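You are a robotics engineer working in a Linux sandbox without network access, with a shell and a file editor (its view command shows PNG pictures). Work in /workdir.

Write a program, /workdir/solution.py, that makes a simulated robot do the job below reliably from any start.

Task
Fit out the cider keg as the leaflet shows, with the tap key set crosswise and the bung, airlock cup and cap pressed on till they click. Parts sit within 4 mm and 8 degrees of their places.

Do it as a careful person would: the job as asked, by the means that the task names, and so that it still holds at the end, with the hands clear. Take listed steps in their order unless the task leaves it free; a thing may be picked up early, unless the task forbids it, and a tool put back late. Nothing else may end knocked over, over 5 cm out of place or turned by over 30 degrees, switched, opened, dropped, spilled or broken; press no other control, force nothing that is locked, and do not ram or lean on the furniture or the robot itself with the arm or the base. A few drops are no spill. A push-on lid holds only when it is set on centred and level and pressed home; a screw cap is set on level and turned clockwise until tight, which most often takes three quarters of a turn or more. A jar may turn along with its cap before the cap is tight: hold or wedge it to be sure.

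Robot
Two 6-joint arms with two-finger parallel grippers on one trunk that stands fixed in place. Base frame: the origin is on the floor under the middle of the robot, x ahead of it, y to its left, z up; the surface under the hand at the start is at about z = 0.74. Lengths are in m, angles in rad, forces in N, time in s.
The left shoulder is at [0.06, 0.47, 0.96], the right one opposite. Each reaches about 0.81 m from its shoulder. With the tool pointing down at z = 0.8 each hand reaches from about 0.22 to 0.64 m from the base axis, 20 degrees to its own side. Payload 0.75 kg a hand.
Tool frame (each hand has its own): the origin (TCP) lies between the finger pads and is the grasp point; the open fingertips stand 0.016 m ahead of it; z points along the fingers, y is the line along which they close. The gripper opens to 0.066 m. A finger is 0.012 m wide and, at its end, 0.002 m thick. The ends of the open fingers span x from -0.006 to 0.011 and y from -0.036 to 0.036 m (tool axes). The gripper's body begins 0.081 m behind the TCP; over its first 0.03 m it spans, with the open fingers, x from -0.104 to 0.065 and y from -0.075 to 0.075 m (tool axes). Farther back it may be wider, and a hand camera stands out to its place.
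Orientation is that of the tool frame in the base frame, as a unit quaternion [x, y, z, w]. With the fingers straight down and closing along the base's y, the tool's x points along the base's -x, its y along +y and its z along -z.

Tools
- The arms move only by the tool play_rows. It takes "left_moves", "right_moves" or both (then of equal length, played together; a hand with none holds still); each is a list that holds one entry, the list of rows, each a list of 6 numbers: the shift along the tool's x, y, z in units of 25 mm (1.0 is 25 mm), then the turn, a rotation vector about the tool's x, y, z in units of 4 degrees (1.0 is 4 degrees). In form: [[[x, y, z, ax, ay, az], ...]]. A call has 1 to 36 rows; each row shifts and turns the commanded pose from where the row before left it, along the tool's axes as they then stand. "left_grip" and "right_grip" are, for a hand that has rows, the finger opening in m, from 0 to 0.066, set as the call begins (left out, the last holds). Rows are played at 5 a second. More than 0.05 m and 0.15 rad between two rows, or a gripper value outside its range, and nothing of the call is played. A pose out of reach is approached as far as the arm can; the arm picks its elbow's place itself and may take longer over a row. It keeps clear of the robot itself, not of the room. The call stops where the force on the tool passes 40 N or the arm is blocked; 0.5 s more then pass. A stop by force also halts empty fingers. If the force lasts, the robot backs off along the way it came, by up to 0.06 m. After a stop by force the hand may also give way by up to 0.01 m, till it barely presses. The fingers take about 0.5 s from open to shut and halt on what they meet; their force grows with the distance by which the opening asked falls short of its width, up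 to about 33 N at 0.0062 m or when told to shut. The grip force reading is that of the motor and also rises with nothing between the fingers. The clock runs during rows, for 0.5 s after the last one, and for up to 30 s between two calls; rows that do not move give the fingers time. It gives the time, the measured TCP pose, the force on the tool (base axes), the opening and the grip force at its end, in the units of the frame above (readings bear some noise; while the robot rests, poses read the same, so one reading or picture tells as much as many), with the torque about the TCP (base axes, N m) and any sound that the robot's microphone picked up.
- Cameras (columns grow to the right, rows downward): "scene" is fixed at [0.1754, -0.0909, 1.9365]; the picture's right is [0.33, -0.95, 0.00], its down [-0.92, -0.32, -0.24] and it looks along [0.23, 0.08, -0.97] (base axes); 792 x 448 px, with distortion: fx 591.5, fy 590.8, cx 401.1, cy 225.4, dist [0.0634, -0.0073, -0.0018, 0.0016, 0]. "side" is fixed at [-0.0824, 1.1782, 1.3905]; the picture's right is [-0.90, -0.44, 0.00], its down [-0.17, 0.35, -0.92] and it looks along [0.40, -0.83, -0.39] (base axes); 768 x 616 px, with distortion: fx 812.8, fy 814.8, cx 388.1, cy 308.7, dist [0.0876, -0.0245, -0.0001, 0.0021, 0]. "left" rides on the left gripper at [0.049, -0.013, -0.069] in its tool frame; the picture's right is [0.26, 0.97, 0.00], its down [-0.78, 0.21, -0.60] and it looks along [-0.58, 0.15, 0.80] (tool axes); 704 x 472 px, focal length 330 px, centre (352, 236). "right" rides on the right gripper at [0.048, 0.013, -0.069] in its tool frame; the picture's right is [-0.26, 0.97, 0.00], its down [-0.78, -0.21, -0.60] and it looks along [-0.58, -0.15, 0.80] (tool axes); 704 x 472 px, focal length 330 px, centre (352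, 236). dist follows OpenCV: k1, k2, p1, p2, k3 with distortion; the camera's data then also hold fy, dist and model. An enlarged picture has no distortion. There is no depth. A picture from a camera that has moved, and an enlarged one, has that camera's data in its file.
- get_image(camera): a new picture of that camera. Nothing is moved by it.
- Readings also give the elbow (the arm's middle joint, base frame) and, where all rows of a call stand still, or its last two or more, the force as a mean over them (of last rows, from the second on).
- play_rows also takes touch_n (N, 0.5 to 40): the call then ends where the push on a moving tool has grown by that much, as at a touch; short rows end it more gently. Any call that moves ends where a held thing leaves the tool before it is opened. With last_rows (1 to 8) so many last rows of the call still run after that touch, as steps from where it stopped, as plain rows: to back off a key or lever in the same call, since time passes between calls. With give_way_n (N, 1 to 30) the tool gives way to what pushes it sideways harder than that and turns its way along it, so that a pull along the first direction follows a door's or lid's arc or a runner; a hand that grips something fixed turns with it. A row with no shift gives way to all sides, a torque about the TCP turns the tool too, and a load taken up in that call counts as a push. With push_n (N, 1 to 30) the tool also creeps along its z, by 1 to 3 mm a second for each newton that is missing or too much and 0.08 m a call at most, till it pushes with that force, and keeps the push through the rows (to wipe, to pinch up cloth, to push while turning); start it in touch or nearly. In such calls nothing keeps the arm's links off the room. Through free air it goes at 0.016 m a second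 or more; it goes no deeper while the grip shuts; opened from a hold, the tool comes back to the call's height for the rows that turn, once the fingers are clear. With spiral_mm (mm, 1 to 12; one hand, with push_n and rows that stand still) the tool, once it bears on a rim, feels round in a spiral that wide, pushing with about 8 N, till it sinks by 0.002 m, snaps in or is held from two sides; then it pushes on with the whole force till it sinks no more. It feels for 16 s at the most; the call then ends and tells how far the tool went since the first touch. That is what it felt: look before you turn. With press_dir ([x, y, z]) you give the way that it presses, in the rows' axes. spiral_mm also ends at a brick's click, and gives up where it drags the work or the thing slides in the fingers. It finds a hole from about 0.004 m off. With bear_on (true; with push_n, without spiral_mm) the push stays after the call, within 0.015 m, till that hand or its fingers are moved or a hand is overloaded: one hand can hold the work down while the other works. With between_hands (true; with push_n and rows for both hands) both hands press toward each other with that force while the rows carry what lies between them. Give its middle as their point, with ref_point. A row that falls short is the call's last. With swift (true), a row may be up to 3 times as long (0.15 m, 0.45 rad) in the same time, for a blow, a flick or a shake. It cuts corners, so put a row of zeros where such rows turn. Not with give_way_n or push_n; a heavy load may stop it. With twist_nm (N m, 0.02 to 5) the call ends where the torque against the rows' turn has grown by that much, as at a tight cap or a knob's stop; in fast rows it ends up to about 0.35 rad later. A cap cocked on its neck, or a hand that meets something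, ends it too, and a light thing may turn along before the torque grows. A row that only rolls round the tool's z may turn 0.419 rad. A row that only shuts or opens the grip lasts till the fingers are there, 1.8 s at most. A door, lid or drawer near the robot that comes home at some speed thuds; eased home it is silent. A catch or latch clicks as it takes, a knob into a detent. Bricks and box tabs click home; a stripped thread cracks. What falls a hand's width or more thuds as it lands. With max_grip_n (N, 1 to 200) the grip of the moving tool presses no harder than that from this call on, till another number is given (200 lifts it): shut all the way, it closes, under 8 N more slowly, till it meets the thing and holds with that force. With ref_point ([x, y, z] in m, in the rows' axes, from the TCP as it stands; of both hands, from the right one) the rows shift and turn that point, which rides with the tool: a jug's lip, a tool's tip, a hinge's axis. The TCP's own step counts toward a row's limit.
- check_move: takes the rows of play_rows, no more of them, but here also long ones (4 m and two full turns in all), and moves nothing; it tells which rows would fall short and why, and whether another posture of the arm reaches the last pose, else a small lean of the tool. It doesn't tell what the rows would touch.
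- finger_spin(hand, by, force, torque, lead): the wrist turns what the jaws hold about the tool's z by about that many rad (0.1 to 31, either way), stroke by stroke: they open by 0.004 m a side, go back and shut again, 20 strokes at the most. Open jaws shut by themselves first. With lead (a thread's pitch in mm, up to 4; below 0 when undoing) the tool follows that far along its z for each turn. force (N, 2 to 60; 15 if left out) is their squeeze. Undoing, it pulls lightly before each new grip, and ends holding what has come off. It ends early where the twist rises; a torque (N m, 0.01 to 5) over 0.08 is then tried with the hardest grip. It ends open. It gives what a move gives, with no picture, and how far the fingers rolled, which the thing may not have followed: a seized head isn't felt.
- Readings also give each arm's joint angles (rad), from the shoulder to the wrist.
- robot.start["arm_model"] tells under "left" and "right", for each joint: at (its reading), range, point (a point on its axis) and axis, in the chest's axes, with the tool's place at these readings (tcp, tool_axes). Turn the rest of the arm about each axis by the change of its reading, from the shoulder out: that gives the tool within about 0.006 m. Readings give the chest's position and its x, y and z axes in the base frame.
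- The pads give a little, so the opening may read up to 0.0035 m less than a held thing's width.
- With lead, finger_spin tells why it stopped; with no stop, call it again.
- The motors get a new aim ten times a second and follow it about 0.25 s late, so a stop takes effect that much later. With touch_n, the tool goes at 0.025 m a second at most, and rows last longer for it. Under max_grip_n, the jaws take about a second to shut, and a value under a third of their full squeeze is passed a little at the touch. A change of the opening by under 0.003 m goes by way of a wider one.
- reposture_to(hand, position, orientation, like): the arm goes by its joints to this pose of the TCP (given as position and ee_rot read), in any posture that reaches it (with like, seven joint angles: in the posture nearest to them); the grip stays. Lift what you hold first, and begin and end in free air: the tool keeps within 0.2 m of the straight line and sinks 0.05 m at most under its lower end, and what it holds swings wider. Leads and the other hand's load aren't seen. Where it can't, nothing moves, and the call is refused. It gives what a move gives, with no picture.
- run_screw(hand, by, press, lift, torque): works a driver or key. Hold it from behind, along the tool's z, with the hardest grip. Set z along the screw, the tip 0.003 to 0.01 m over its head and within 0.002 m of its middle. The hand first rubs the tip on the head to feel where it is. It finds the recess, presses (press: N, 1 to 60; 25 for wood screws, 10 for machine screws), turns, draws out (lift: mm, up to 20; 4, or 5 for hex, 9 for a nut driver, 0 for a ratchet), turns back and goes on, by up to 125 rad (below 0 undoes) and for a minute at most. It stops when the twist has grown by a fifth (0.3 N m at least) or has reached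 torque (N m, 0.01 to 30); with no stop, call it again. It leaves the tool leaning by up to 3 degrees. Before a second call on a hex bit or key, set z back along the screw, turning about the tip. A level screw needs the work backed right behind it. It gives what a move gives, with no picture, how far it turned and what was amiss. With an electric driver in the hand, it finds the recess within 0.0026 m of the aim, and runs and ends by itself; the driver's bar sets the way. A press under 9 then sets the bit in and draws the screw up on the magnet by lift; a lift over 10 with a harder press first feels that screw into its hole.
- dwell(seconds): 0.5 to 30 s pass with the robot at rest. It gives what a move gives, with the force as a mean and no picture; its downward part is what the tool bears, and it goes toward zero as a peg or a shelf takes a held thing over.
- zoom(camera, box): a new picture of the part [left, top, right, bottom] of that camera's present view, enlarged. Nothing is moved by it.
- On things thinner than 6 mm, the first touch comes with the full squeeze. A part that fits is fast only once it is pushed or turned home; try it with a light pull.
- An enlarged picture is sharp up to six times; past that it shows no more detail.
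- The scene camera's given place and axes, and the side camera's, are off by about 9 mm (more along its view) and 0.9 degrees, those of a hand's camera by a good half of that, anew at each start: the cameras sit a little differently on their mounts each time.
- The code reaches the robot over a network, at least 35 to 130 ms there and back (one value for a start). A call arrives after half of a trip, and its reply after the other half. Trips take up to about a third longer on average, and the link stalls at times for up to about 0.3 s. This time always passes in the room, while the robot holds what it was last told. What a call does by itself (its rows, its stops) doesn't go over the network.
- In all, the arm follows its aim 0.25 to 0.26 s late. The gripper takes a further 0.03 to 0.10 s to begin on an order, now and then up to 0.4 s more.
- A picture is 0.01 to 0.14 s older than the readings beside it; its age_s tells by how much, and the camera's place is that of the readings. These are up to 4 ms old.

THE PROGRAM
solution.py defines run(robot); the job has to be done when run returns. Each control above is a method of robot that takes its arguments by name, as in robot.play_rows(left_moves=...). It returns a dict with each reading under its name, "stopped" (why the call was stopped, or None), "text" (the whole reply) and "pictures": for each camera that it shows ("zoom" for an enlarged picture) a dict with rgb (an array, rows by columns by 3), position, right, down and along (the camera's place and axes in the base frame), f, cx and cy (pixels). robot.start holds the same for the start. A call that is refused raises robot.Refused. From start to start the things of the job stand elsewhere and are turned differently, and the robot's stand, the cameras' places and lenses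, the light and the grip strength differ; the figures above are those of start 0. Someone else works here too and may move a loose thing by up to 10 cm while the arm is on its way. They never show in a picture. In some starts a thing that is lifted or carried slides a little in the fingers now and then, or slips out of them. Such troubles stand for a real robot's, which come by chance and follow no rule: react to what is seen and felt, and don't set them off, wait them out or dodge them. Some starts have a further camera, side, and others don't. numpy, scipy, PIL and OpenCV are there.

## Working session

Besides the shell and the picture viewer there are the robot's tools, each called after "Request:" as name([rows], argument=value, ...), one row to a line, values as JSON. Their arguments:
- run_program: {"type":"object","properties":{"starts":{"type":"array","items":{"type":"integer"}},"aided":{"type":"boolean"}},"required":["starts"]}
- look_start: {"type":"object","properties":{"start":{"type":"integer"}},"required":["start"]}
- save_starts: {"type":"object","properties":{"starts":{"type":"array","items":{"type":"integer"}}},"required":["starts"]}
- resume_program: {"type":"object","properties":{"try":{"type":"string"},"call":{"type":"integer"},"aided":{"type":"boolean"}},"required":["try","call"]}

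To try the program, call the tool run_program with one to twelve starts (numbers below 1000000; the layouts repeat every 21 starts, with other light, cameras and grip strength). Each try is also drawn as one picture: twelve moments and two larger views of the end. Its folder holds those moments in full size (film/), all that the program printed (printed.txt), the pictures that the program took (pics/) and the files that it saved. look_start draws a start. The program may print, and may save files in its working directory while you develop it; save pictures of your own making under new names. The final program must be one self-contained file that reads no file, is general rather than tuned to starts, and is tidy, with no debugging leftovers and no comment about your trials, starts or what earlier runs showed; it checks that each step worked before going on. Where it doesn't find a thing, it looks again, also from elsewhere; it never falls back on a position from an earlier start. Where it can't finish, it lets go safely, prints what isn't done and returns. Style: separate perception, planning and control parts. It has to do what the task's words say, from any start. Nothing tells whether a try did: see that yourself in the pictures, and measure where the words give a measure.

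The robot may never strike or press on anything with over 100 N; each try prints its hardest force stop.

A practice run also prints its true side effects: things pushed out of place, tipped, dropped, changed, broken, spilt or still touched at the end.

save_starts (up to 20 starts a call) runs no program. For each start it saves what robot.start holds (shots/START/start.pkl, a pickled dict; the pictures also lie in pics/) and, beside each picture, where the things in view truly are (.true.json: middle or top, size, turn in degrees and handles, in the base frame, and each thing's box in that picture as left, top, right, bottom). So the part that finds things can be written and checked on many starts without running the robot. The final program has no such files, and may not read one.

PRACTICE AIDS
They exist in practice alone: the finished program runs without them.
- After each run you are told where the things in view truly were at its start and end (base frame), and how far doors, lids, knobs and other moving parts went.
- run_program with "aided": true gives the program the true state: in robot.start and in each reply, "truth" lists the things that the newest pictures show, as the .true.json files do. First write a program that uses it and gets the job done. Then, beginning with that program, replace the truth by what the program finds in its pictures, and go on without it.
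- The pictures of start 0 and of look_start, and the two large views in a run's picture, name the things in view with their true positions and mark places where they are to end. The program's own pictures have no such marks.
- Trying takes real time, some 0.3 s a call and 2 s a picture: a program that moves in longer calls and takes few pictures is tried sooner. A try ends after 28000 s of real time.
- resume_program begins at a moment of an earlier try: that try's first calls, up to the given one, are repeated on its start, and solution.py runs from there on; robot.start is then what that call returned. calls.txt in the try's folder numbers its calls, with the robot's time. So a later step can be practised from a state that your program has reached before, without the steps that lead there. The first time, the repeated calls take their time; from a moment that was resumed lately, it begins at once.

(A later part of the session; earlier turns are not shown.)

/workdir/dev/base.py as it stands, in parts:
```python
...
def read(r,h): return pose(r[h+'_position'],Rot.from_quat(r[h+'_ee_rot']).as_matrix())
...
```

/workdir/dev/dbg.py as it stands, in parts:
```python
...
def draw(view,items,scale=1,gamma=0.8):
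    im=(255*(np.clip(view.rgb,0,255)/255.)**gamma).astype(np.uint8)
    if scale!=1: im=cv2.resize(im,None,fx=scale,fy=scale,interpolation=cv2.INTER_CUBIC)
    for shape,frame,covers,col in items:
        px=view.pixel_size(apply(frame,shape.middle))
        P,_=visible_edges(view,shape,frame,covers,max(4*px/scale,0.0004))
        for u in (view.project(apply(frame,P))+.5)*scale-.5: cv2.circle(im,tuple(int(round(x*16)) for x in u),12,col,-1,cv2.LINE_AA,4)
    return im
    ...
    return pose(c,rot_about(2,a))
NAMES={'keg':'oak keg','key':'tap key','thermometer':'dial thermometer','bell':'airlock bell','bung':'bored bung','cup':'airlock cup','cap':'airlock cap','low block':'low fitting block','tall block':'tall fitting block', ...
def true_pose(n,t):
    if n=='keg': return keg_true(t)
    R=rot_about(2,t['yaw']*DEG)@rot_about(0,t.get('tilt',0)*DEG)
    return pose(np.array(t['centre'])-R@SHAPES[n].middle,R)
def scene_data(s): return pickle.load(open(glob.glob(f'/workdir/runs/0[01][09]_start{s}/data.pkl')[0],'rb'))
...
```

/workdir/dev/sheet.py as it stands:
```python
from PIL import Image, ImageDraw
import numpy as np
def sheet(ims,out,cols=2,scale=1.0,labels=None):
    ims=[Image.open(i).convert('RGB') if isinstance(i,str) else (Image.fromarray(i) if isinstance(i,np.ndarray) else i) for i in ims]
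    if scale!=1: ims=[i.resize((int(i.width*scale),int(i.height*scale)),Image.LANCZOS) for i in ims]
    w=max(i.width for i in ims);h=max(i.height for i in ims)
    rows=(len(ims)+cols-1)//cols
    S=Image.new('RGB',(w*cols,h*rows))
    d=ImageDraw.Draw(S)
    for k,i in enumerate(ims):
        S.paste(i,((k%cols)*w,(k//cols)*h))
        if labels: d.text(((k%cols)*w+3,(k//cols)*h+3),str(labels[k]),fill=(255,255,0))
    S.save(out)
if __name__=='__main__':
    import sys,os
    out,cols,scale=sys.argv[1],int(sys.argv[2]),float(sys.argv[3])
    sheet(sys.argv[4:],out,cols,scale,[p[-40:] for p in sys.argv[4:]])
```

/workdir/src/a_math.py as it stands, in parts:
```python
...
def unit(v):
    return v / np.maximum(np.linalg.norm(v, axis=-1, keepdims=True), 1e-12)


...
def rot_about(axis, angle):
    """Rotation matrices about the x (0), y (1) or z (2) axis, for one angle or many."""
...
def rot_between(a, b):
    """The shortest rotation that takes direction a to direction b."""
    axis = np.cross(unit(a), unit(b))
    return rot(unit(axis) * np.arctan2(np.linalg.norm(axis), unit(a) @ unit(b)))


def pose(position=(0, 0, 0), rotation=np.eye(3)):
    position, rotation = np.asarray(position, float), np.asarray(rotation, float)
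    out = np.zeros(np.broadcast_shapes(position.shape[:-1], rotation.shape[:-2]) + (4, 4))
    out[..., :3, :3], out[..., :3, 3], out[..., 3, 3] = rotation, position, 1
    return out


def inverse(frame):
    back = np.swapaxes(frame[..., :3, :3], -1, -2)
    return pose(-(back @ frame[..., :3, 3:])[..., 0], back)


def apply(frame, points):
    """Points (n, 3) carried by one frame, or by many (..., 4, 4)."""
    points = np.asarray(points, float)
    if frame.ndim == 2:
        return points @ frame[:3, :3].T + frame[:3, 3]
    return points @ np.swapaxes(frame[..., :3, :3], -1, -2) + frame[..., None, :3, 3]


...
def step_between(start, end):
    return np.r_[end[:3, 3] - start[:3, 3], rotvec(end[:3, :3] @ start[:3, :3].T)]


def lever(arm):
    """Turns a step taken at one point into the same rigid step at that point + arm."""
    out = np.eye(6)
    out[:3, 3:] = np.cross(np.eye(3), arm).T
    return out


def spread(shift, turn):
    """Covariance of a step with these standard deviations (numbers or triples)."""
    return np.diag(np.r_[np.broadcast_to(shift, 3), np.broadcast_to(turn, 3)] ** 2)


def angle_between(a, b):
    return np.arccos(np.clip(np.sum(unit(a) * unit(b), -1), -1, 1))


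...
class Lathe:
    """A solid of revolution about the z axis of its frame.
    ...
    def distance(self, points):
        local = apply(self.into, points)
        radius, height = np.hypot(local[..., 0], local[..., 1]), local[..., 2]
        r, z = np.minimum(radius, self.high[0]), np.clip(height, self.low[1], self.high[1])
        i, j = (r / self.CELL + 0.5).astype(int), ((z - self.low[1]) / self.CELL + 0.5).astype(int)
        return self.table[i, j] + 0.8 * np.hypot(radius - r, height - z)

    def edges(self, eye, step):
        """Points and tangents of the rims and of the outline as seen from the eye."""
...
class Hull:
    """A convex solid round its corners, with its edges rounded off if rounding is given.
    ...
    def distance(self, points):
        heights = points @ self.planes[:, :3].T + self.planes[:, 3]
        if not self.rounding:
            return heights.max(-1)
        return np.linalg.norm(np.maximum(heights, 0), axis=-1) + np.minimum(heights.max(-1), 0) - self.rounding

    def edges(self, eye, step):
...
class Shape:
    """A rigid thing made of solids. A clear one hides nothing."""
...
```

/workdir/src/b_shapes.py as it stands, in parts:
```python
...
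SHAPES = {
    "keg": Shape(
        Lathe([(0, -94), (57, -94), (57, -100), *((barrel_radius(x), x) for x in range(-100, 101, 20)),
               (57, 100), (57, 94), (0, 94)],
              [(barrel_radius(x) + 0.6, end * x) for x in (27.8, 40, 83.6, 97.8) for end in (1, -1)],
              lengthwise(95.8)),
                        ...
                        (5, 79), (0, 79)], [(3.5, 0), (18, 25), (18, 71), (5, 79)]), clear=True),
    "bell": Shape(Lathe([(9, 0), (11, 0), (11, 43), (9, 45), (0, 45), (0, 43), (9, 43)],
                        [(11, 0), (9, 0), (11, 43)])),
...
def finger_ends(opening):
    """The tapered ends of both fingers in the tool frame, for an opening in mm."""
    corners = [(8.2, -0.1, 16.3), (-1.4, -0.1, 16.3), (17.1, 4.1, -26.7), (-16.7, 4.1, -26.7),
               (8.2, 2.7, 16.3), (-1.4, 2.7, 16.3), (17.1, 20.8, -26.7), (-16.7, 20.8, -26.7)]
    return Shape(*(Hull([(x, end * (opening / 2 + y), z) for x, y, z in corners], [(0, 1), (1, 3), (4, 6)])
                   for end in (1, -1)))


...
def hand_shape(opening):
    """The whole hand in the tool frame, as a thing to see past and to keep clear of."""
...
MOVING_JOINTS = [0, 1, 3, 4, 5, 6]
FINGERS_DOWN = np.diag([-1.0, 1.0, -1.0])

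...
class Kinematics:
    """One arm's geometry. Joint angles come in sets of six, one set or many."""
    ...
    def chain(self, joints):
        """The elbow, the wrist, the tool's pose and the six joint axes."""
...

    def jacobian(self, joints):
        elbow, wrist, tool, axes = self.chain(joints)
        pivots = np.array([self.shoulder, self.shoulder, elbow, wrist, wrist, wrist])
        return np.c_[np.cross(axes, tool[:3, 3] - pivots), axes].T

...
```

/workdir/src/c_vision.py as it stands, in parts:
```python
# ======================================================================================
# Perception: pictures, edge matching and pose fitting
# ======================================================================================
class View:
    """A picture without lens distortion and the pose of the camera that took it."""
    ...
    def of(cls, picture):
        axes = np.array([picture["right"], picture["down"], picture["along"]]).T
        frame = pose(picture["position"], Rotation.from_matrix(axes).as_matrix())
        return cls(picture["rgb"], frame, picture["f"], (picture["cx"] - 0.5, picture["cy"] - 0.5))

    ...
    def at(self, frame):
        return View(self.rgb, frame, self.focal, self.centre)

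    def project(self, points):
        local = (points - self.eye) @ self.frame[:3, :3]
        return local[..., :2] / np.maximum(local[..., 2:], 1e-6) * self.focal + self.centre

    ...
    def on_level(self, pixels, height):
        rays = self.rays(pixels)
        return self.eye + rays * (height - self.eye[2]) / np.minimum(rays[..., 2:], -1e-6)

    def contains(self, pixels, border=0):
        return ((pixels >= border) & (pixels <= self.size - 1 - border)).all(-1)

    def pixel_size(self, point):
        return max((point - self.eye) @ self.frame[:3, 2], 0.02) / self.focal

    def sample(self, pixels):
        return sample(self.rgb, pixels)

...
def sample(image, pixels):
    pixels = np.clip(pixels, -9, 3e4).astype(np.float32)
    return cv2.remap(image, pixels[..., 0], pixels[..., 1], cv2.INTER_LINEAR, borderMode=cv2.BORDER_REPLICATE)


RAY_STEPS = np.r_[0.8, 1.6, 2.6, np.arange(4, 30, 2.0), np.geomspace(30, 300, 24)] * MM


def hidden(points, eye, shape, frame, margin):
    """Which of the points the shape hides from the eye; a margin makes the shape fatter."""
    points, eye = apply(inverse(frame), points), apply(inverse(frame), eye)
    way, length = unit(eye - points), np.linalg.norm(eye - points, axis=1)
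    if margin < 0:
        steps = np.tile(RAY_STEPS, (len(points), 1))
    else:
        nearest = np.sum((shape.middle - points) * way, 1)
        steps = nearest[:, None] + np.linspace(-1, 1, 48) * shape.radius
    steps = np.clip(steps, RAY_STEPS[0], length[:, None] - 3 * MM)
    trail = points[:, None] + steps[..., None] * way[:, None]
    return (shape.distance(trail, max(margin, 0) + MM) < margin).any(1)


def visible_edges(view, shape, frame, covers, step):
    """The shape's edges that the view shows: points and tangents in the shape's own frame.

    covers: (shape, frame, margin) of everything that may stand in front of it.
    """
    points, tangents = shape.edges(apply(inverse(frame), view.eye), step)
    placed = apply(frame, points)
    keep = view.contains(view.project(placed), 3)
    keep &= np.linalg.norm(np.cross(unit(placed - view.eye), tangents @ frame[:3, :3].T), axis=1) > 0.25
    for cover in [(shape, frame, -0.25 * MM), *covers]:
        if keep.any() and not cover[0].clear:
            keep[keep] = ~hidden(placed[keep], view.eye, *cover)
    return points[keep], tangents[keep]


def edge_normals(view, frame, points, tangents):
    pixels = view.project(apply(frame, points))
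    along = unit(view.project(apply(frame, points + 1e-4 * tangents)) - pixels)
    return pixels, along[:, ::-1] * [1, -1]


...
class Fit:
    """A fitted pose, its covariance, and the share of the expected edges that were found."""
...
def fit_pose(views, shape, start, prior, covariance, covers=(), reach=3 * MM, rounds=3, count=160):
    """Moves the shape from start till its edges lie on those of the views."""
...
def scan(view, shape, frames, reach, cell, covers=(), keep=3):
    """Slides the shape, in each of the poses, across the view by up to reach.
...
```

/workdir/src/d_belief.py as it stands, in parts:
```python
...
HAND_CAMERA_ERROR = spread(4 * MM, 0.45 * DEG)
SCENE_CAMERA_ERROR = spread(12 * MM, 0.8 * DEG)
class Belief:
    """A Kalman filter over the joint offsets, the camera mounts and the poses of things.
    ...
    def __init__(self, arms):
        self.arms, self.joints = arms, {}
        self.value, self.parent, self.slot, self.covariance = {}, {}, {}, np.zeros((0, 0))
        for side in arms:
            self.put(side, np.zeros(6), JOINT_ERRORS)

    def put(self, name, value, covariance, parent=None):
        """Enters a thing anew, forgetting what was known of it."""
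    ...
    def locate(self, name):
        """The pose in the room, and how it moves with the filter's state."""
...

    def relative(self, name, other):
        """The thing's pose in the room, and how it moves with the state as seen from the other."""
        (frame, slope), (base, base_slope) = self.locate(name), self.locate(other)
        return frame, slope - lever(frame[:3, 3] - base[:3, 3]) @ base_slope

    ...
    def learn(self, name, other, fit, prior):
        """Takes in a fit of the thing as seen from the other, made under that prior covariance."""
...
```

View /tmp/s.png

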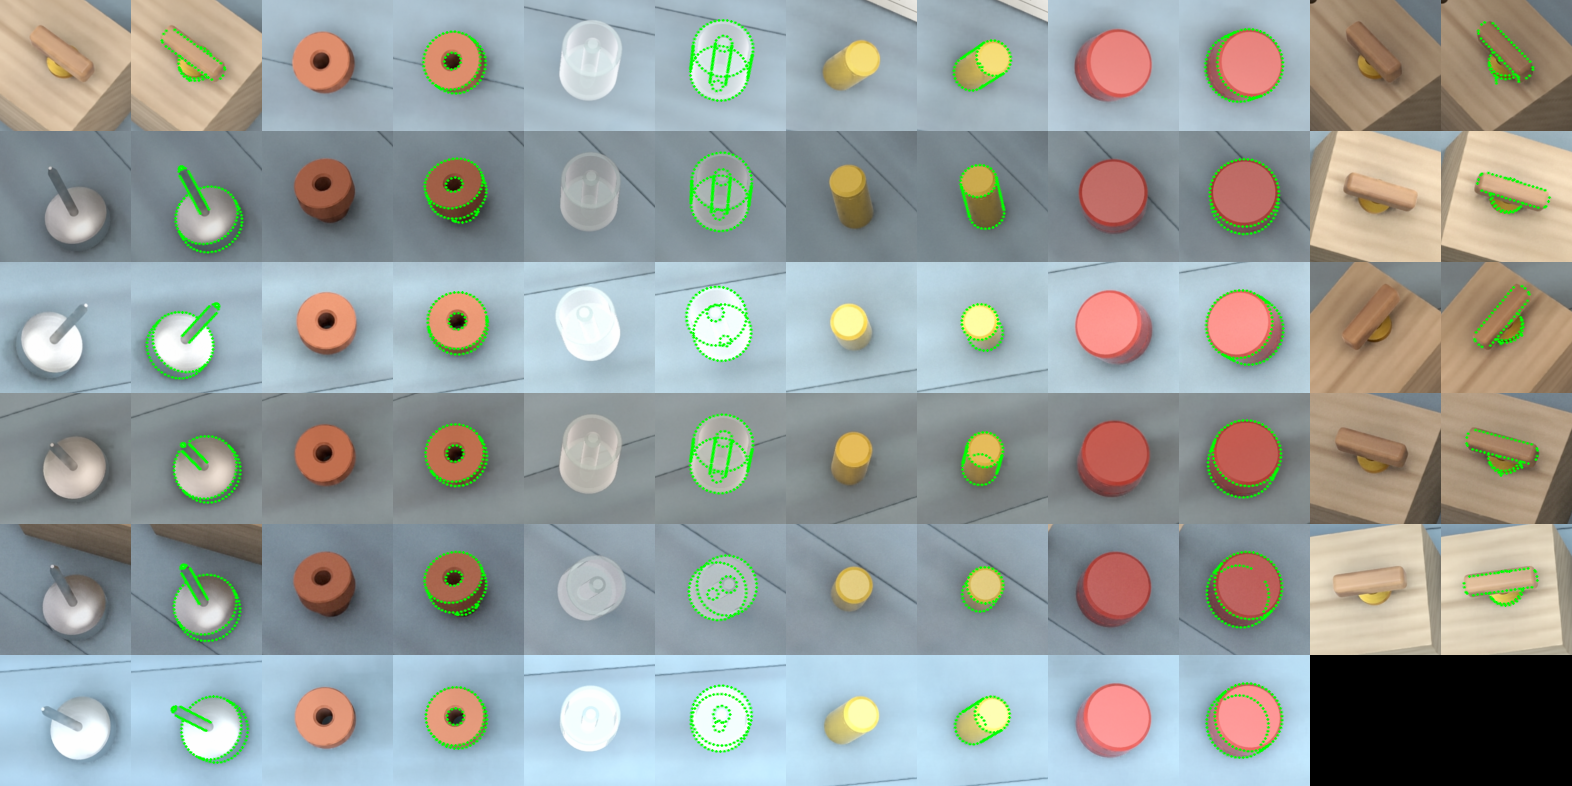

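```bash
cd /workdir; python - <<'E'
s=open('src/b_shapes.py').read()
a=s.index('    "bell": Shape('); b=s.index('}\n',a)
s=s[:a]+'''    "bell": Shape(Lathe([(0, 0), (11, 0), (11, 43), (9, 45), (0, 45)], [(11, 0), (9, 0), (11, 43)])),
    "cap": Shape(Lathe([(0, 0), (21, 0), (21, 25), (19, 27), (0, 27)], [(21, 0), (18.3, 0), (21, 25)])),
    "leaflet": Shape(Hull([(x, y, z) for y, z in ((0, 0), (135, 265), (193, 0)) for x in (-210, 210)],
                          [(0, 1), (0, 2), (1, 3), (2, 3)])),
'''+s[b:]
s=s.replace('''FINGERS_DOWN = ''','''LINK = Shape(box((-42, 42), (-42, 42), (-30, 330), rounding=25))
FINGERS_DOWN = ''')
s=s.replace('''    def jacobian(self''','''    def body(self, joints, opening):
        """The hand, the forearm and the upper arm as (shape, pose)."""
        elbow, wrist, tool, _ = self.chain(joints)
        return [(hand_shape(round(opening / MM)), tool), (LINK, pose(elbow, rot_between(UP, wrist - elbow))),
                (LINK, pose(self.shoulder, rot_between(UP, elbow - self.shoulder)))]

    def jacobian(self''')
open('src/b_shapes.py','w').write(s)
s=open('src/c_vision.py').read()
a=s.index('RAY_STEPS ='); b=s.index('def edge_normals')
s=s[:a]+'''RAY_STEPS = np.r_[0.8, 1.6, 2.6, np.arange(4, 30, 2.0), np.geomspace(30, 300, 24)] * MM


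def hidden(points, eye, covers):
    """Which of the points lie behind one of the covers, each a (shape, pose, margin)."""
    out = np.zeros(len(points), bool)
    for shape, frame, margin in covers:
        starts, end = apply(inverse(frame), points), apply(inverse(frame), eye)
        ways, lengths = unit(end - starts), np.linalg.norm(end - starts, axis=1)
        for solid in () if shape.clear else shape.solids:
            with np.errstate(divide="ignore", invalid="ignore"):
                sides = (np.array([solid.corners.min(0) - margin, solid.corners.max(0) + margin])[:, None] - starts) / ways
            enter = np.maximum(sides.min(0).max(1), RAY_STEPS[0])
            leave = np.minimum(sides.max(0).min(1), lengths - 3 * MM)
            rays = (enter < leave) & ~out
            if rays.any():
                trail = starts[rays] + np.linspace(enter[rays], leave[rays], 24)[..., None] * ways[rays]
                out[rays] = (solid.distance(trail) < margin).any(0)
    return out


def visible_edges(view, shape, frame, covers, step):
    """The shape's edges that the view shows: points and tangents in the shape's own frame."""
    eye = apply(inverse(frame), view.eye)
    points, tangents = shape.edges(eye, step)
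    ways = unit(eye - points)
    keep = view.contains(view.project(apply(frame, points)), 3)
    keep &= np.linalg.norm(np.cross(ways, tangents), axis=1) > 0.25
    keep[keep] = ~hidden(apply(frame, points[keep]), view.eye, covers)
    if not shape.clear:
        trail = points[keep] + RAY_STEPS[:, None, None] * ways[keep]
        keep[keep] = (shape.distance(trail, MM) > -0.25 * MM).all(0)
    return points[keep], tangents[keep]


'''+s[b:]
open('src/c_vision.py','w').write(s)
s=open('src/d_belief.py').read()
s=s.replace("self.arms, self.joints = arms, {}","self.arms, self.joints, self.opening = arms, {}, {}")
s=s.replace('''    def relative(self''','''    def things(self, *but):
        """Every known thing as (shape, pose)."""
        return [(shape, self[name]) for name, shape in SHAPES.items() if name in self and name not in but]

    def body(self, side):
        return self.arms[side].body(self.joints[side] + self.value[side], self.opening[side])

    def relative(self''')
open('src/d_belief.py','w').write(s)
E
cat > src/e_sight.py <<'E'


# ======================================================================================
# Perception: finding things and keeping track of them
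# ======================================================================================

TABLE_LOW, TABLE_HIGH = np.array([0.17, -0.68]), np.array([0.92, 0.68])
CELL = 2.5 * MM

# Colours as log(red / green) and log(blue / green), less those of the table.
TINTS = {"keg": (0.42, -0.39), "tall block": (0.26, -0.26), "low block": (0.23, -0.23), "key": (0.39, -0.36),
         "thermometer": (0.12, -0.07), "bung": (0.67, -0.36), "cup": (0.07, -0.06), "bell": (0.28, -0.72),
         "cap": (0.84, -0.11), "leaflet": (0.13, -0.1)}

# The ways a thing can rest: its tilt, and the angles (degrees) that it may be turned to.
ANY_WAY, HALF_WAY = range(0, 360, 15), range(0, 180, 15)
RESTS = {"keg": [(0, range(0, 360, 10))], "tall block": [(0, range(0, 180, 8))],
         "low block": [(0, range(0, 90, 10))], "leaflet": [(0, range(-126, -50, 4))],
         "key": [(80, ANY_WAY), (180, HALF_WAY)],
         "thermometer": [(0, [0]), (180, [0]), (74, ANY_WAY)],
         "bung": [(0, [0]), (180, [0]), (66, ANY_WAY), (90, ANY_WAY)],
         "cup": [(0, [0]), (180, [0]), (90, ANY_WAY)],
         "bell": [(0, [0]), (180, [0]), (90, ANY_WAY)],
         "cap": [(0, [0]), (180, [0]), (90, ANY_WAY)]}

FIT_NOISE = spread(0.2 * MM, 0.15 * DEG)
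READING_NOISE = spread(0.35 * MM, 0.1 * DEG)


@functools.lru_cache(None)
def filling(name):
    """Points all through a thing, in its own frame."""
    shape = SHAPES[name]
    points = np.random.default_rng(0).uniform(shape.low, shape.high, (6000, 3))
    return points[shape.distance(points) < 0][:500]


def resting(name, turn, spot):
    """The pose of a thing that rests on the table, turned so, with its middle over the spot."""
    shape = SHAPES[name]
    lowest = shape.low[2] if turn[2, 2] > 0.999 else (shape.edges(np.ones(3), 2 * MM)[0] @ turn[2]).min()
    return pose(np.r_[spot[:2] - (turn @ shape.middle)[:2], TABLE_Z - lowest], turn)


def colour_logs(rgb):
    logs = np.log(rgb + 10)
    return np.stack([logs[..., 0] - logs[..., 1], logs[..., 2] - logs[..., 1], logs.mean(-1)], -1)


def likeness(name, colours):
    """How well colours, less that of the table round them, go with a thing (0 to 1)."""
    tint = np.array(TINTS[name])
    width = 0.035 + 0.14 * np.linalg.norm(tint)
    alike = np.exp(-0.5 * np.sum((colours[..., :2] - tint) ** 2, -1) / width ** 2)
    return alike * np.clip(colours[..., 2] / 0.16, 0, 1) if SHAPES[name].clear else alike


class TableMap:
    """What a view shows of the table, as colours on a level grid."""

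    def __init__(self, view, covers):
        self.view = view
        self.grid = np.stack(np.meshgrid(*(np.arange(a, b, CELL) for a, b in zip(TABLE_LOW, TABLE_HIGH)),
                                         TABLE_Z, indexing="ij"), -1)[:, :, 0]
        pixels = view.project(self.grid)
        coarse = self.grid[::2, ::2]
        behind = hidden(coarse.reshape(-1, 3), view.eye, covers).reshape(coarse.shape[:2])
        behind = behind.repeat(2, 0).repeat(2, 1)[:len(pixels), :pixels.shape[1]]
        self.free = view.contains(pixels) & ~behind
        logs = colour_logs(view.sample(pixels))
        usual = np.median(logs[self.free], 0) if self.free.any() else np.zeros(3)
        bare = (self.free & (np.linalg.norm(logs[..., :2] - usual[:2], axis=-1) < 0.06))[..., None].astype(np.float32)
        sums = cv2.GaussianBlur(np.concatenate([logs * bare, bare], -1), (0, 0), 16)
        self.ground = (sums[..., :3] + 0.01 * usual) / (sums[..., 3:] + 0.01)
        self.colours = logs - self.ground

    def ground_at(self, point):
        behind = self.view.on_level(self.view.project(point), TABLE_Z)
        i, j = np.clip(((behind[:2] - TABLE_LOW) / CELL).astype(int), 0, np.array(self.free.shape) - 1)
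        return self.ground[i, j]

    def spots(self, name, count):
        """The likeliest places of a thing's middle, by its colour and size."""
        shape = SHAPES[name]
        alike = (likeness(name, self.colours) * self.free).astype(np.float32)
        size = 0.3 * np.prod((shape.high - shape.low)[:2]) ** 0.5 / CELL
        score = cv2.GaussianBlur(alike, (0, 0), size) - cv2.GaussianBlur(alike, (0, 0), 2.5 * size)
        peaks = np.argwhere((score >= cv2.dilate(score, np.ones((4 * int(size) + 1,) * 2))) & (score > 0.04))
        peaks = peaks[np.argsort(-score[tuple(peaks.T)])[:count]]
        return [self.view.on_level(self.view.project(self.grid[i, j]), TABLE_Z + shape.middle[2]) for i, j in peaks]


class Sight:
    """Takes pictures and enters what they show into the belief."""

    def __init__(self, robot, belief):
        self.robot, self.belief = robot, belief
        self.lenses = {camera: View.of(robot.start["pictures"][camera]) for camera in ("scene", *SIDES)}
        belief.put("scene camera", self.lenses["scene"].frame, SCENE_CAMERA_ERROR)
        self.mounts = {side: inverse(belief[side]) @ self.lenses[side].frame for side in SIDES}
        for side in SIDES:
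            belief.put(side + " camera", self.mounts[side], HAND_CAMERA_ERROR, side)
            belief.put(side + " fingers", np.eye(4), spread(1e-5, 1e-5), side)

    def view(self, camera, point=None, half_width=None):
        """A new picture, enlarged round a point if one is given."""
        lens = self.lenses[camera].at(self.belief[camera + " camera"])
        half, middle = lens.size / 2, lens.size / 2
        if point is not None:
            half = half * np.clip(half_width / lens.pixel_size(point) / half.min(), 1 / 6, 1)
            middle = np.clip(lens.project(point), half, lens.size - half)
        if camera in SIDES and half[0] > 0.45 * lens.size[0]:
            picture = self.robot.get_image(camera=camera)["pictures"][camera]
        else:
            box_ = np.clip(np.r_[middle - half, middle + half], 0, np.tile(lens.size, 2)).round(1)
            picture = self.robot.zoom(camera=camera, box=box_.tolist())["pictures"]["zoom"]
        view = View.of(picture)
        if camera in SIDES:
            joints = self.belief.arms[camera].joints(view.frame @ inverse(self.mounts[camera]))
            if np.abs(joints - self.belief.joints[camera]).max() < 0.05:
                self.belief.joints[camera] = joints
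        view.camera = camera
        return view

    def aligned(self, view):
        return view.at(self.belief[view.camera + " camera"])

    def covers(self, camera, *but):
        """What may stand between a camera and a thing."""
        arms = [(*link, 1.5 * MM if side == camera else 8 * MM) for side in SIDES for link in self.belief.body(side)]
        return arms + [(*thing, 1.2 * MM) for thing in self.belief.things(*but)]

    def match(self, view, name, shape, covers, noise):
        """Fits a thing near where it is expected. Returns the fit and its prior covariance."""
        expected = self.belief[name]
        prior = self.belief.doubt(name, view.camera + " camera") + noise
        view, middle = self.aligned(view), apply(expected, shape.middle)
        to_middle = lever(middle - expected[:3, 3])[:3]
        across = (view.frame[:3, :2].T @ to_middle)
        doubt = np.sqrt(np.linalg.eigvalsh(across @ prior @ across.T)[-1])
        starts = [expected]
        if doubt > 0.8 * MM:
            cell = max(shape.radius / 70, doubt / 14, view.pixel_size(middle))
            starts += [frame for _, frame in scan(view, shape, [expected], 3.5 * doubt, cell, covers)]
        reach = np.clip(3 * doubt, 1.5 * MM, max(shape.radius / 14, 2.5 * MM))
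        fits = [fit_pose([view], shape, start, expected, prior, covers, reach) for start in starts]
        for fit in fits:
            step = step_between(expected, fit.frame)
            fit.score *= np.exp(-max(step @ np.linalg.solve(prior, step) - 9, 0) / 60) * min(fit.count / 25, 1)
        return max(fits, key=lambda fit: fit.score), prior

    def measure(self, view, name):
        """Corrects the belief by a thing's place in the view. False if it isn't seen there."""
        noise = FIT_NOISE if self.belief.parent[name] == view.camera else FIT_NOISE + READING_NOISE
        fit, prior = self.match(view, name, SHAPES[name], self.covers(view.camera, name), noise)
        if fit.score < least_score(name):
            return False
        self.belief.learn(name, view.camera + " camera", fit, prior)
        return True

    def check(self, camera, name):
        """Measures a thing in a new picture that is enlarged round it."""
        shape = SHAPES[name]
        doubt = np.sqrt(np.diag(self.belief.doubt(name, camera + " camera"))[:3].max())
        middle = apply(self.belief[name], shape.middle)
        return self.measure(self.view(camera, middle, 1.1 * shape.radius + 3 * doubt + 5 * MM), name)

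    def measure_fingers(self, view):
        """Finds where a hand's camera sits by the fingers in its picture."""
        name = view.camera + " fingers"
        shape = finger_ends(round(self.belief.opening[view.camera] / MM, 1))
        fit, prior = self.match(view, name, shape, [], spread(0.1 * MM, 0.1 * DEG))
        if fit.score > 0.7:
            self.belief.learn(name, view.camera + " camera", fit, prior)
        return fit.score > 0.7

    def table_map(self, view, *but):
        covers = [(shape, frame, margin + 4 * MM) for shape, frame, margin in self.covers(view.camera, *but)]
        return TableMap(self.aligned(view), covers)

    def search(self, view, name, tries=3):
        """Looks for a thing all over the table that the view shows. False if it isn't there."""
        table, best = self.table_map(view, name), None
        for spot in table.spots(name, tries):
            close = self.view(view.camera, spot, 1.5 * SHAPES[name].radius + 20 * MM)
            fit, prior = self.recognise(self.aligned(close), view.camera, name, spot, table)
            if best is None or fit.score > best[0].score:
                best = fit, prior, close
            if fit.score > least_score(name) + 0.15:
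                break
        if best is None or best[0].score < least_score(name):
            return False
        fit, prior, close = best
        turn = fit.frame[:3, :3] if name in PARTS else rot_about(2, heading_of(fit.frame))
        self.belief.put(name, resting(name, turn, apply(fit.frame, SHAPES[name].middle)), prior)
        prior = self.belief.doubt(name, view.camera + " camera") + FIT_NOISE
        fit = fit_pose([self.aligned(close)], SHAPES[name], fit.frame, self.belief[name], prior,
                       self.covers(view.camera, name), 2 * MM)
        self.belief.learn(name, view.camera + " camera", fit, prior)
        return True

    def recognise(self, view, camera, name, spot, table):
        """The best fit of a thing near a spot, over all the ways that it can rest."""
        shape, covers = SHAPES[name], self.covers(camera, name)
        cell = max(shape.radius / 45, 0.7 * MM)
        best = Fit(None, None, 0.0, 0), None
        for tilt, headings in RESTS[name]:
            turns = [rot_about(2, heading * DEG) @ rot_about(0, tilt * DEG) for heading in headings]
            frames = [resting(name, turn, spot) for turn in turns]
            height, sway = (5 * MM, (2 if tilt % 180 == 0 else 7) * DEG) if name in PARTS else (0.3 * MM, 0.1 * DEG)
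            rest = spread((50 * MM, 50 * MM, height), (sway, sway, 10 * DEG))
            slack = rest + self.level_doubt(camera, spot)
            for _, start in scan(view, shape, frames, 0.6 * shape.radius + 10 * MM, cell, covers):
                turn = min(turns, key=lambda turn: -np.sum(turn * start[:3, :3]))
                middle = view.on_level(view.project(apply(start, shape.middle)), apply(frames[0], shape.middle)[2])
                expected = resting(name, turn, middle)
                fit = fit_pose([view], shape, expected, expected, slack, covers, 6 * cell, 4)
                inside = apply(fit.frame, filling(name))
                inside = inside[~hidden(inside, view.eye, covers) & view.contains(view.project(inside))]
                colours = colour_logs(view.sample(view.project(inside)[None])) - table.ground_at(spot)
                share = likeness(name, colours).mean() if len(inside) > 60 else 0
                fit.score *= min(1, share / 0.3) * min(1, fit.count / 40)
                if fit.score > best[0].score:
                    best = fit, rest
        return best

    def level_doubt(self, camera, point):
        """The covariance of the table's pose at a point, as a camera sees it."""
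        frame, slope = self.belief.locate(camera + " camera")
        slope = lever(point - frame[:3, 3]) @ slope
        return slope @ self.belief.covariance @ slope.T


PARTS = ["key", "thermometer", "bung", "cup", "bell", "cap"]


def least_score(name):
    return 0.36 if SHAPES[name].clear else 0.5


def heading_of(frame):
    return np.arctan2(frame[1, 0], frame[0, 0])
E
cat > dev/fake.py <<'E'
class FakeScene:
    def __init__(s,n):
        s.D=scene_data(n); s.start=pickle.load(open(f'/workdir/shots/{n}/start.pkl','rb')); o=s.D['out']
        s.src=sorted([o['one'],*o['tiles'],*[v for k,v in o.items() if k not in('one','tiles','full')]],key=lambda p:p['f']); s.n=0
    def zoom(s,camera,box):
        s.n+=1; one=s.src[0]; H,W=one['rgb'].shape[:2]; m=W/(box[2]-box[0])
        p=dict(one,f=one['f']*m,cx=(one['cx']-box[0])*m,cy=(one['cy']-box[1])*m); out=np.zeros((H,W,3),np.float32); v=View.of(p)
        pts=v.eye+v.rays(np.indices((W,H)).T)
        for q in s.src:
            w=View.of(q); u=w.project(pts); ok=w.contains(u,-1); out[ok]=w.sample(u)[ok]
        p['rgb']=out.astype(np.uint8); return dict(pictures=dict(zoom=p))
def fake_world(n):
    R=FakeScene(n); arms={h:Kinematics(h,R.start) for h in SIDES}; B=Belief(arms)
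    for h in SIDES: B.joints[h]=np.array(R.start[h+'_joint angles'])[MOVING_JOINTS]; B.opening[h]=0.066
    S=Sight(R,B)
    for h in SIDES: B.joints[h]=np.array(R.D['r'][h+'_joint angles'])[MOVING_JOINTS]
    return R,B,S
E
cat > /tmp/a.py <<'E'
exec(open('/workdir/dev/dbg.py').read()); exec(open('/workdir/dev/fake.py').read())
ims=[]; rec=Sight.recognise; LOG=[]
def rr(self,*a): r=rec(self,*a); LOG.append('%.2f'%r[0].score); return r
Sight.recognise=rr
for s in eval(sys.argv[1]):
    R,B,S=fake_world(s); t=time.time(); v=S.view('scene'); row=[]; off=None
    for n in ('keg','leaflet','tall block','low block','bung','cap','bell','thermometer','cup'):
        LOG.clear(); ok=S.search(v,n); tr=R.D['truth'].get(NAMES[n]); e=''
        if ok and tr and n!='leaflet':
            T=true_pose(n,tr); d=apply(B[n],SHAPES[n].middle)-apply(T,SHAPES[n].middle)
            if off is None: off=d
            e='%.0f'%(np.linalg.norm(d-off)*1e3); a=angle_between(B[n][:3,2],T[:3,2]) if n!='keg' else angle_between(B[n][:3,0],T[:3,0])
            if a>0.15: e+=' ANG%.0f'%(a/DEG)
        row.append('%s %s %s%s'%(n[:4],'/'.join(LOG),e,'' if ok else ' MISS'))
    print(s,'%.0fs'%(time.time()-t),' | '.join(row),flush=True)
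    ims.append(draw(S.aligned(v),[(sh,T,[],(0,255,0)) for sh,T in B.things()])[:450,:800])
sheet(ims[:6],'/tmp/s%d.png'%s,2)
E
(python /tmp/a.py "range(0,10)" > /tmp/o1 2>&1 &  python /tmp/a.py "range(10,21)" > /tmp/o2 2>&1; wait); cat /tmp/o1 /tmp/o2
```

```text
0 10s keg 0.92 0 | leaf 0.64/0.70  | tall 0.24/0.87 10 | low  0.76 8 | bung 0.87 7 | cap 0.86 8 | bell 0.72 9 ANG179 | ther 0.73 9 | cup 0.60 8
1 8s keg 0.91 0 | leaf 0.69  | tall 0.83  | low  0.78 5 | bung 0.91 2 | cap 0.88 5 | bell 0.75 6 | ther 0.65 4 | cup 0.57 5
Traceback (most recent call last):
  File "/tmp/a.py", line 8, in <module>
    LOG.clear(); ok=S.search(v,n); tr=R.D['truth'].get(NAMES[n]); e=''
                    ~~~~~~~~^^^^^
  File "/workdir/src/e_sight.py", line 186, in search
    fit, prior = self.recognise(self.aligned(close), view.camera, name, spot, table)
                 ~~~~~~~~~~~~~~^^^^^^^^^^^^^^^^^^^^^^^^^^^^^^^^^^^^^^^^^^^^^^^^^^^^^
  File "/tmp/a.py", line 3, in rr
    def rr(self,*a): r=rec(self,*a); LOG.append('%.2f'%r[0].score); return r
                       ~~~^^^^^^^^^
  File "/workdir/src/e_sight.py", line 220, in recognise
    colours = colour_logs(view.sample(view.project(inside)[None])) - table.ground_at(spot)
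                          ~~~~~~~~~~~^^^^^^^^^^^^^^^^^^^^^^^^^^^^
  File "/workdir/src/c_vision.py", line 46, in sample
    return sample(self.rgb, pixels)
  File "/workdir/src/c_vision.py", line 63, in sample
    return cv2.remap(image, pixels[..., 0], pixels[..., 1], cv2.INTER_LINEAR, borderMode=cv2.BORDER_REPLICATE)
           ~~~~~~~~~^^^^^^^^^^^^^^^^^^^^^^^^^^^^^^^^^^^^^^^^^^^^^^^^^^^^^^^^^^^^^^^^^^^^^^^^^^^^^^^^^^^^^^^^^^
cv2.error: OpenCV(4.12.0) /io/opencv/modules/imgproc/src/imgwarp.cpp:1703: error: (-215:Assertion failed) !_map1.empty() in function 'remap'

10 10s keg 0.91 0 | leaf 0.45/0.74  | tall 0.85 11 | low  0.78 9 | bung 0.81 11 | cap 0.92 9 | bell 0.78 10 | ther 0.83 11 | cup 0.63 9
11 9s keg 0.89 0 | leaf 0.77  | tall 0.95 6 | low  0.84 10 | bung 0.94 4 | cap 0.91 11 | bell 0.79 12 ANG180 | ther 0.86 3 | cup 0.70 12 ANG10
12 8s keg 0.92 0 | leaf 0.68  | tall 0.90 6 | low  0.85 6 | bung 0.77 6 | cap 0.88 6 | bell 0.36  MISS | ther 0.81 5 | cup 0.62 4
13 8s keg 0.91 0 | leaf 0.68  | tall 0.92 2 | low  0.85 8 | bung 0.93 5 | cap 0.90 7 | bell 0.85 8 | ther 0.78 1 | cup 0.56 10 ANG179
14 10s keg 0.92 0 | leaf 0.74  | tall 0.26/0.88  | low  0.86 9 | bung 0.83 10 | cap 0.92 10 | bell 0.77 8 | ther 0.31/0.27/0.21  MISS | cup 0.63 13 ANG179
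15 11s keg 0.93 0 | leaf 0.34/0.77  | tall 0.87  | low  0.78 11 | bung 0.95 8 | cap 0.87 10 | bell 0.77 12 | ther 0.15/0.24/0.23  MISS | cup 0.08/0.16/0.05  MISS
16 9s keg 0.90 0 | leaf 0.75  | tall 0.29/0.87  | low  0.78  | bung 0.93 2 | cap 0.89 4 | bell 0.81 5 ANG179 | ther 0.83 3 | cup 0.54 9 ANG178
17 9s keg 0.92 0 | leaf 0.87  | tall 0.17/0.91  | low  0.83 10 | bung 0.95 9 | cap 0.84 10 | bell 0.74 10 ANG179 | ther 0.75 11 | cup 0.57 10
18 9s keg 0.92 0 | leaf 0.71  | tall 0.31/0.86 8 | low  0.83 8 | bung 0.89 9 | cap 0.92 8 | bell 0.78 6 ANG180 | ther 0.76 18 | cup 0.69 6
19 9s keg 0.91 0 | leaf 0.61/0.32/0.27  | tall 0.91  | low  0.82 8 | bung 0.93 8 | cap 0.91 9 | bell 0.85 10 | ther 0.89 9 | cup 0.66 7
20 9s keg 0.91 0 | leaf 0.61/0.25/0.11  | tall 0.89  | low  0.83  | bung 0.91 7 | cap 0.90 5 | bell 0.86 4 | ther 0.77 8 | cup 0.70 6
```

```bash
cd /workdir; cat > /tmp/b.py <<'E'
exec(open('/workdir/dev/dbg.py').read())
ims=[]
for s,n in [(14,'thermometer'),(15,'thermometer'),(15,'cup'),(12,'bell'),(1,'thermometer'),(18,'thermometer')]:
    D=scene_data(s); p=D['out'][NAMES[n]]['rgb']; h,w=p.shape[:2]; ims.append(p[h//2-130:h//2+130,w//2-130:w//2+130])
sheet(ims,'/tmp/s.png',6)
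E
python /tmp/b.py
```

```text
(no output)
```

View /tmp/s.png

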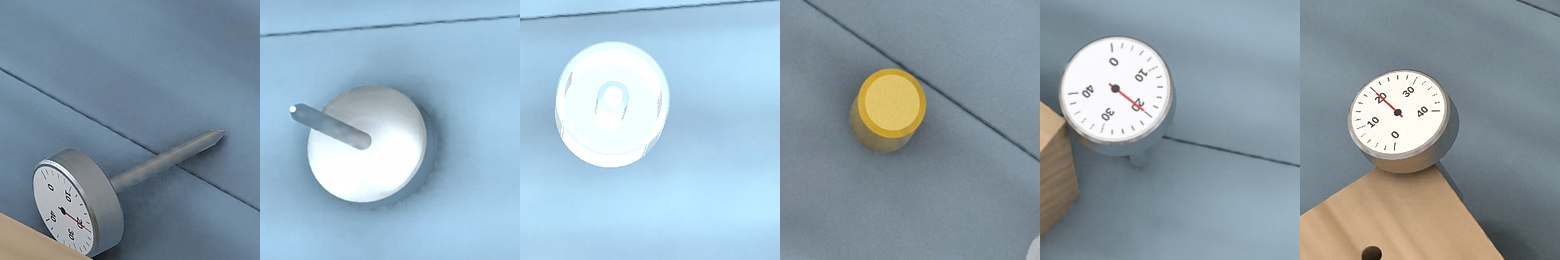

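```bash
cd /workdir; python - <<'E'
s=open('src/e_sight.py').read()
a=s.index('# Colours as'); b=s.index('# The ways a thing')
s=s[:a]+'''# Colours as log(red / green) and log(blue / green), less those of the table, and how many
# times as strong they can look.
TINTS = {"keg": (0.42, -0.39, 1.2), "tall block": (0.26, -0.26, 1.2), "low block": (0.23, -0.23, 1.2),
         "key": (0.39, -0.36, 1.2), "thermometer": (0.13, -0.08, 2.2), "bung": (0.67, -0.36, 1.3),
         "cup": (0.08, -0.06, 3.2), "bell": (0.28, -0.72, 1.5), "cap": (0.84, -0.11, 1.4),
         "leaflet": (0.13, -0.1, 2.0)}

'''+s[b:]
s=s.replace('''    tint = np.array(TINTS[name])
    width = 0.035 + 0.14 * np.linalg.norm(tint)
    alike = np.exp(-0.5 * np.sum((colours[..., :2] - tint) ** 2, -1) / width ** 2)
''','''    tint, most = np.array(TINTS[name][:2]), TINTS[name][2]
    nearest = np.clip(colours[..., :2] @ tint / (tint @ tint), 0.8, most)[..., None] * tint
    alike = np.exp(-0.5 * np.sum((colours[..., :2] - nearest) ** 2, -1) / (0.028 + 0.11 * np.linalg.norm(tint)) ** 2)
''')
s=s.replace('''                colours = colour_logs(view.sample(view.project(inside)[None])) - table.ground_at(spot)
                share = likeness(name, colours).mean() if len(inside) > 60 else 0
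                fit.score *= min(1, share / 0.3) * min(1, fit.count / 40)
''','''                if len(inside) < 60:
                    continue
                colours = colour_logs(view.sample(view.project(inside)[None])) - table.ground_at(spot)
                fit.score *= min(1, likeness(name, colours).mean() / 0.3) * min(1, fit.count / 40)
                fit.score *= 1 if tilt == 0 or name == "thermometer" else 0.9
''')
open('src/e_sight.py','w').write(s)
E
(python /tmp/a.py "range(0,10)" > /tmp/o1 2>&1 &  python /tmp/a.py "range(10,21)" > /tmp/o2 2>&1; wait); cat /tmp/o1 /tmp/o2
```

```text
0 9s keg 0.92 0 | leaf 0.70  | tall 0.87 10 | low  0.76 8 | bung 0.88 8 | cap 0.86 8 | bell 0.69 8 | ther 0.72 9 | cup 0.60 8
1 8s keg 0.91 0 | leaf 0.69  | tall 0.83  | low  0.78 5 | bung 0.91 2 | cap 0.87 5 | bell 0.85 6 | ther 0.65 4 | cup 0.57 5
2 8s keg 0.93 0 | leaf 0.81  | tall 0.82  | low  0.78 6 | bung 0.94 4 | cap 0.91 6 | bell 0.74 5 | ther 0.80 7 | cup 0.58 7
3 8s keg 0.89 0 | leaf 0.65  | tall 0.86 10 | low  0.73 9 | bung 0.94 8 | cap 0.91 10 | bell 0.82 9 | ther 0.82 9 | cup 0.66 9
4 8s keg 0.90 0 | leaf 0.69  | tall 0.91  | low  0.77  | bung 0.90 9 | cap 0.87 8 | bell 0.80 10 | ther 0.71 8 | cup 0.54 10
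5 8s keg 0.91 0 | leaf 0.70  | tall 0.86  | low  0.79  | bung 0.80 9 | cap 0.89 9 | bell 0.80 7 | ther 0.83 10 | cup 0.55 7
6 8s keg 0.90 0 | leaf 0.68  | tall 0.88  | low  0.83 8 | bung 0.89 8 | cap 0.93 10 | bell 0.74 8 ANG180 | ther 0.87 12 | cup 0.61 9
7 9s keg 0.89 0 | leaf 0.69  | tall 0.85 5 | low  0.78 7 | bung 0.94 6 | cap 0.91 9 | bell 0.81 4 | ther 0.80 5 | cup 0.67 4
8 8s keg 0.90 0 | leaf 0.77  | tall 0.88 6 | low  0.91 7 | bung 0.88 6 | cap 0.90 7 | bell 0.74 6 | ther 0.87 6 | cup 0.55 6
9 10s keg 0.90 0 | leaf 0.74  | tall 0.91 11 | low  0.87 7 | bung 0.90 9 | cap 0.87 8 | bell 0.81 12 ANG10 | ther 0.36/0.83 12 | cup 0.50/0.19/0.28 9
10 9s keg 0.91 0 | leaf 0.74  | tall 0.84 11 | low  0.77 9 | bung 0.84 11 | cap 0.92 9 | bell 0.68 11 ANG179 | ther 0.82 12 | cup 0.63 9
11 9s keg 0.89 0 | leaf 0.77  | tall 0.96 3 | low  0.84 6 | bung 0.94 5 | cap 0.92 10 | bell 0.78 9 | ther 0.85 8 | cup 0.66 6
12 8s keg 0.92 0 | leaf 0.69  | tall 0.89 6 | low  0.85 6 | bung 0.75 5 | cap 0.88 6 | bell 0.68 5 ANG180 | ther 0.80 5 | cup 0.61 4
13 9s keg 0.91 0 | leaf 0.68  | tall 0.92 3 | low  0.85 8 | bung 0.93 5 | cap 0.90 7 | bell 0.85 9 | ther 0.78 1 | cup 0.55 5
14 9s keg 0.92 0 | leaf 0.73  | tall 0.88  | low  0.86 9 | bung 0.85 10 | cap 0.92 10 | bell 0.60 7 | ther 0.33/0.69 10 ANG55 | cup 0.62 10
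15 10s keg 0.92 0 | leaf 0.79  | tall 0.87  | low  0.77 11 | bung 0.95 8 | cap 0.87 10 | bell 0.78 12 | ther 0.82 9 | cup 0.46/0.13/0.12 7
16 9s keg 0.91 0 | leaf 0.75  | tall 0.88  | low  0.79  | bung 0.93 3 | cap 0.89 3 | bell 0.71 5 ANG179 | ther 0.84 5 | cup 0.50/0.15/0.21 3
17 9s keg 0.92 0 | leaf 0.89  | tall 0.92  | low  0.84 9 | bung 0.94 8 | cap 0.84 9 | bell 0.79 8 | ther 0.76 9 | cup 0.25/0.57 9
18 8s keg 0.91 0 | leaf 0.73  | tall 0.86 9 | low  0.84 8 | bung 0.89 9 | cap 0.92 8 | bell 0.70 6 ANG180 | ther 0.76 18 | cup 0.69 6
19 9s keg 0.91 0 | leaf 0.63/0.24/0.39  | tall 0.93  | low  0.87 3 | bung 0.93 4 | cap 0.91 4 | bell 0.80 4 | ther 0.89 5 | cup 0.66 3
20 9s keg 0.90 0 | leaf 0.60/0.32/0.32  | tall 0.89  | low  0.82  | bung 0.91 7 | cap 0.90 5 | bell 0.86 4 | ther 0.78 8 | cup 0.71 6
```

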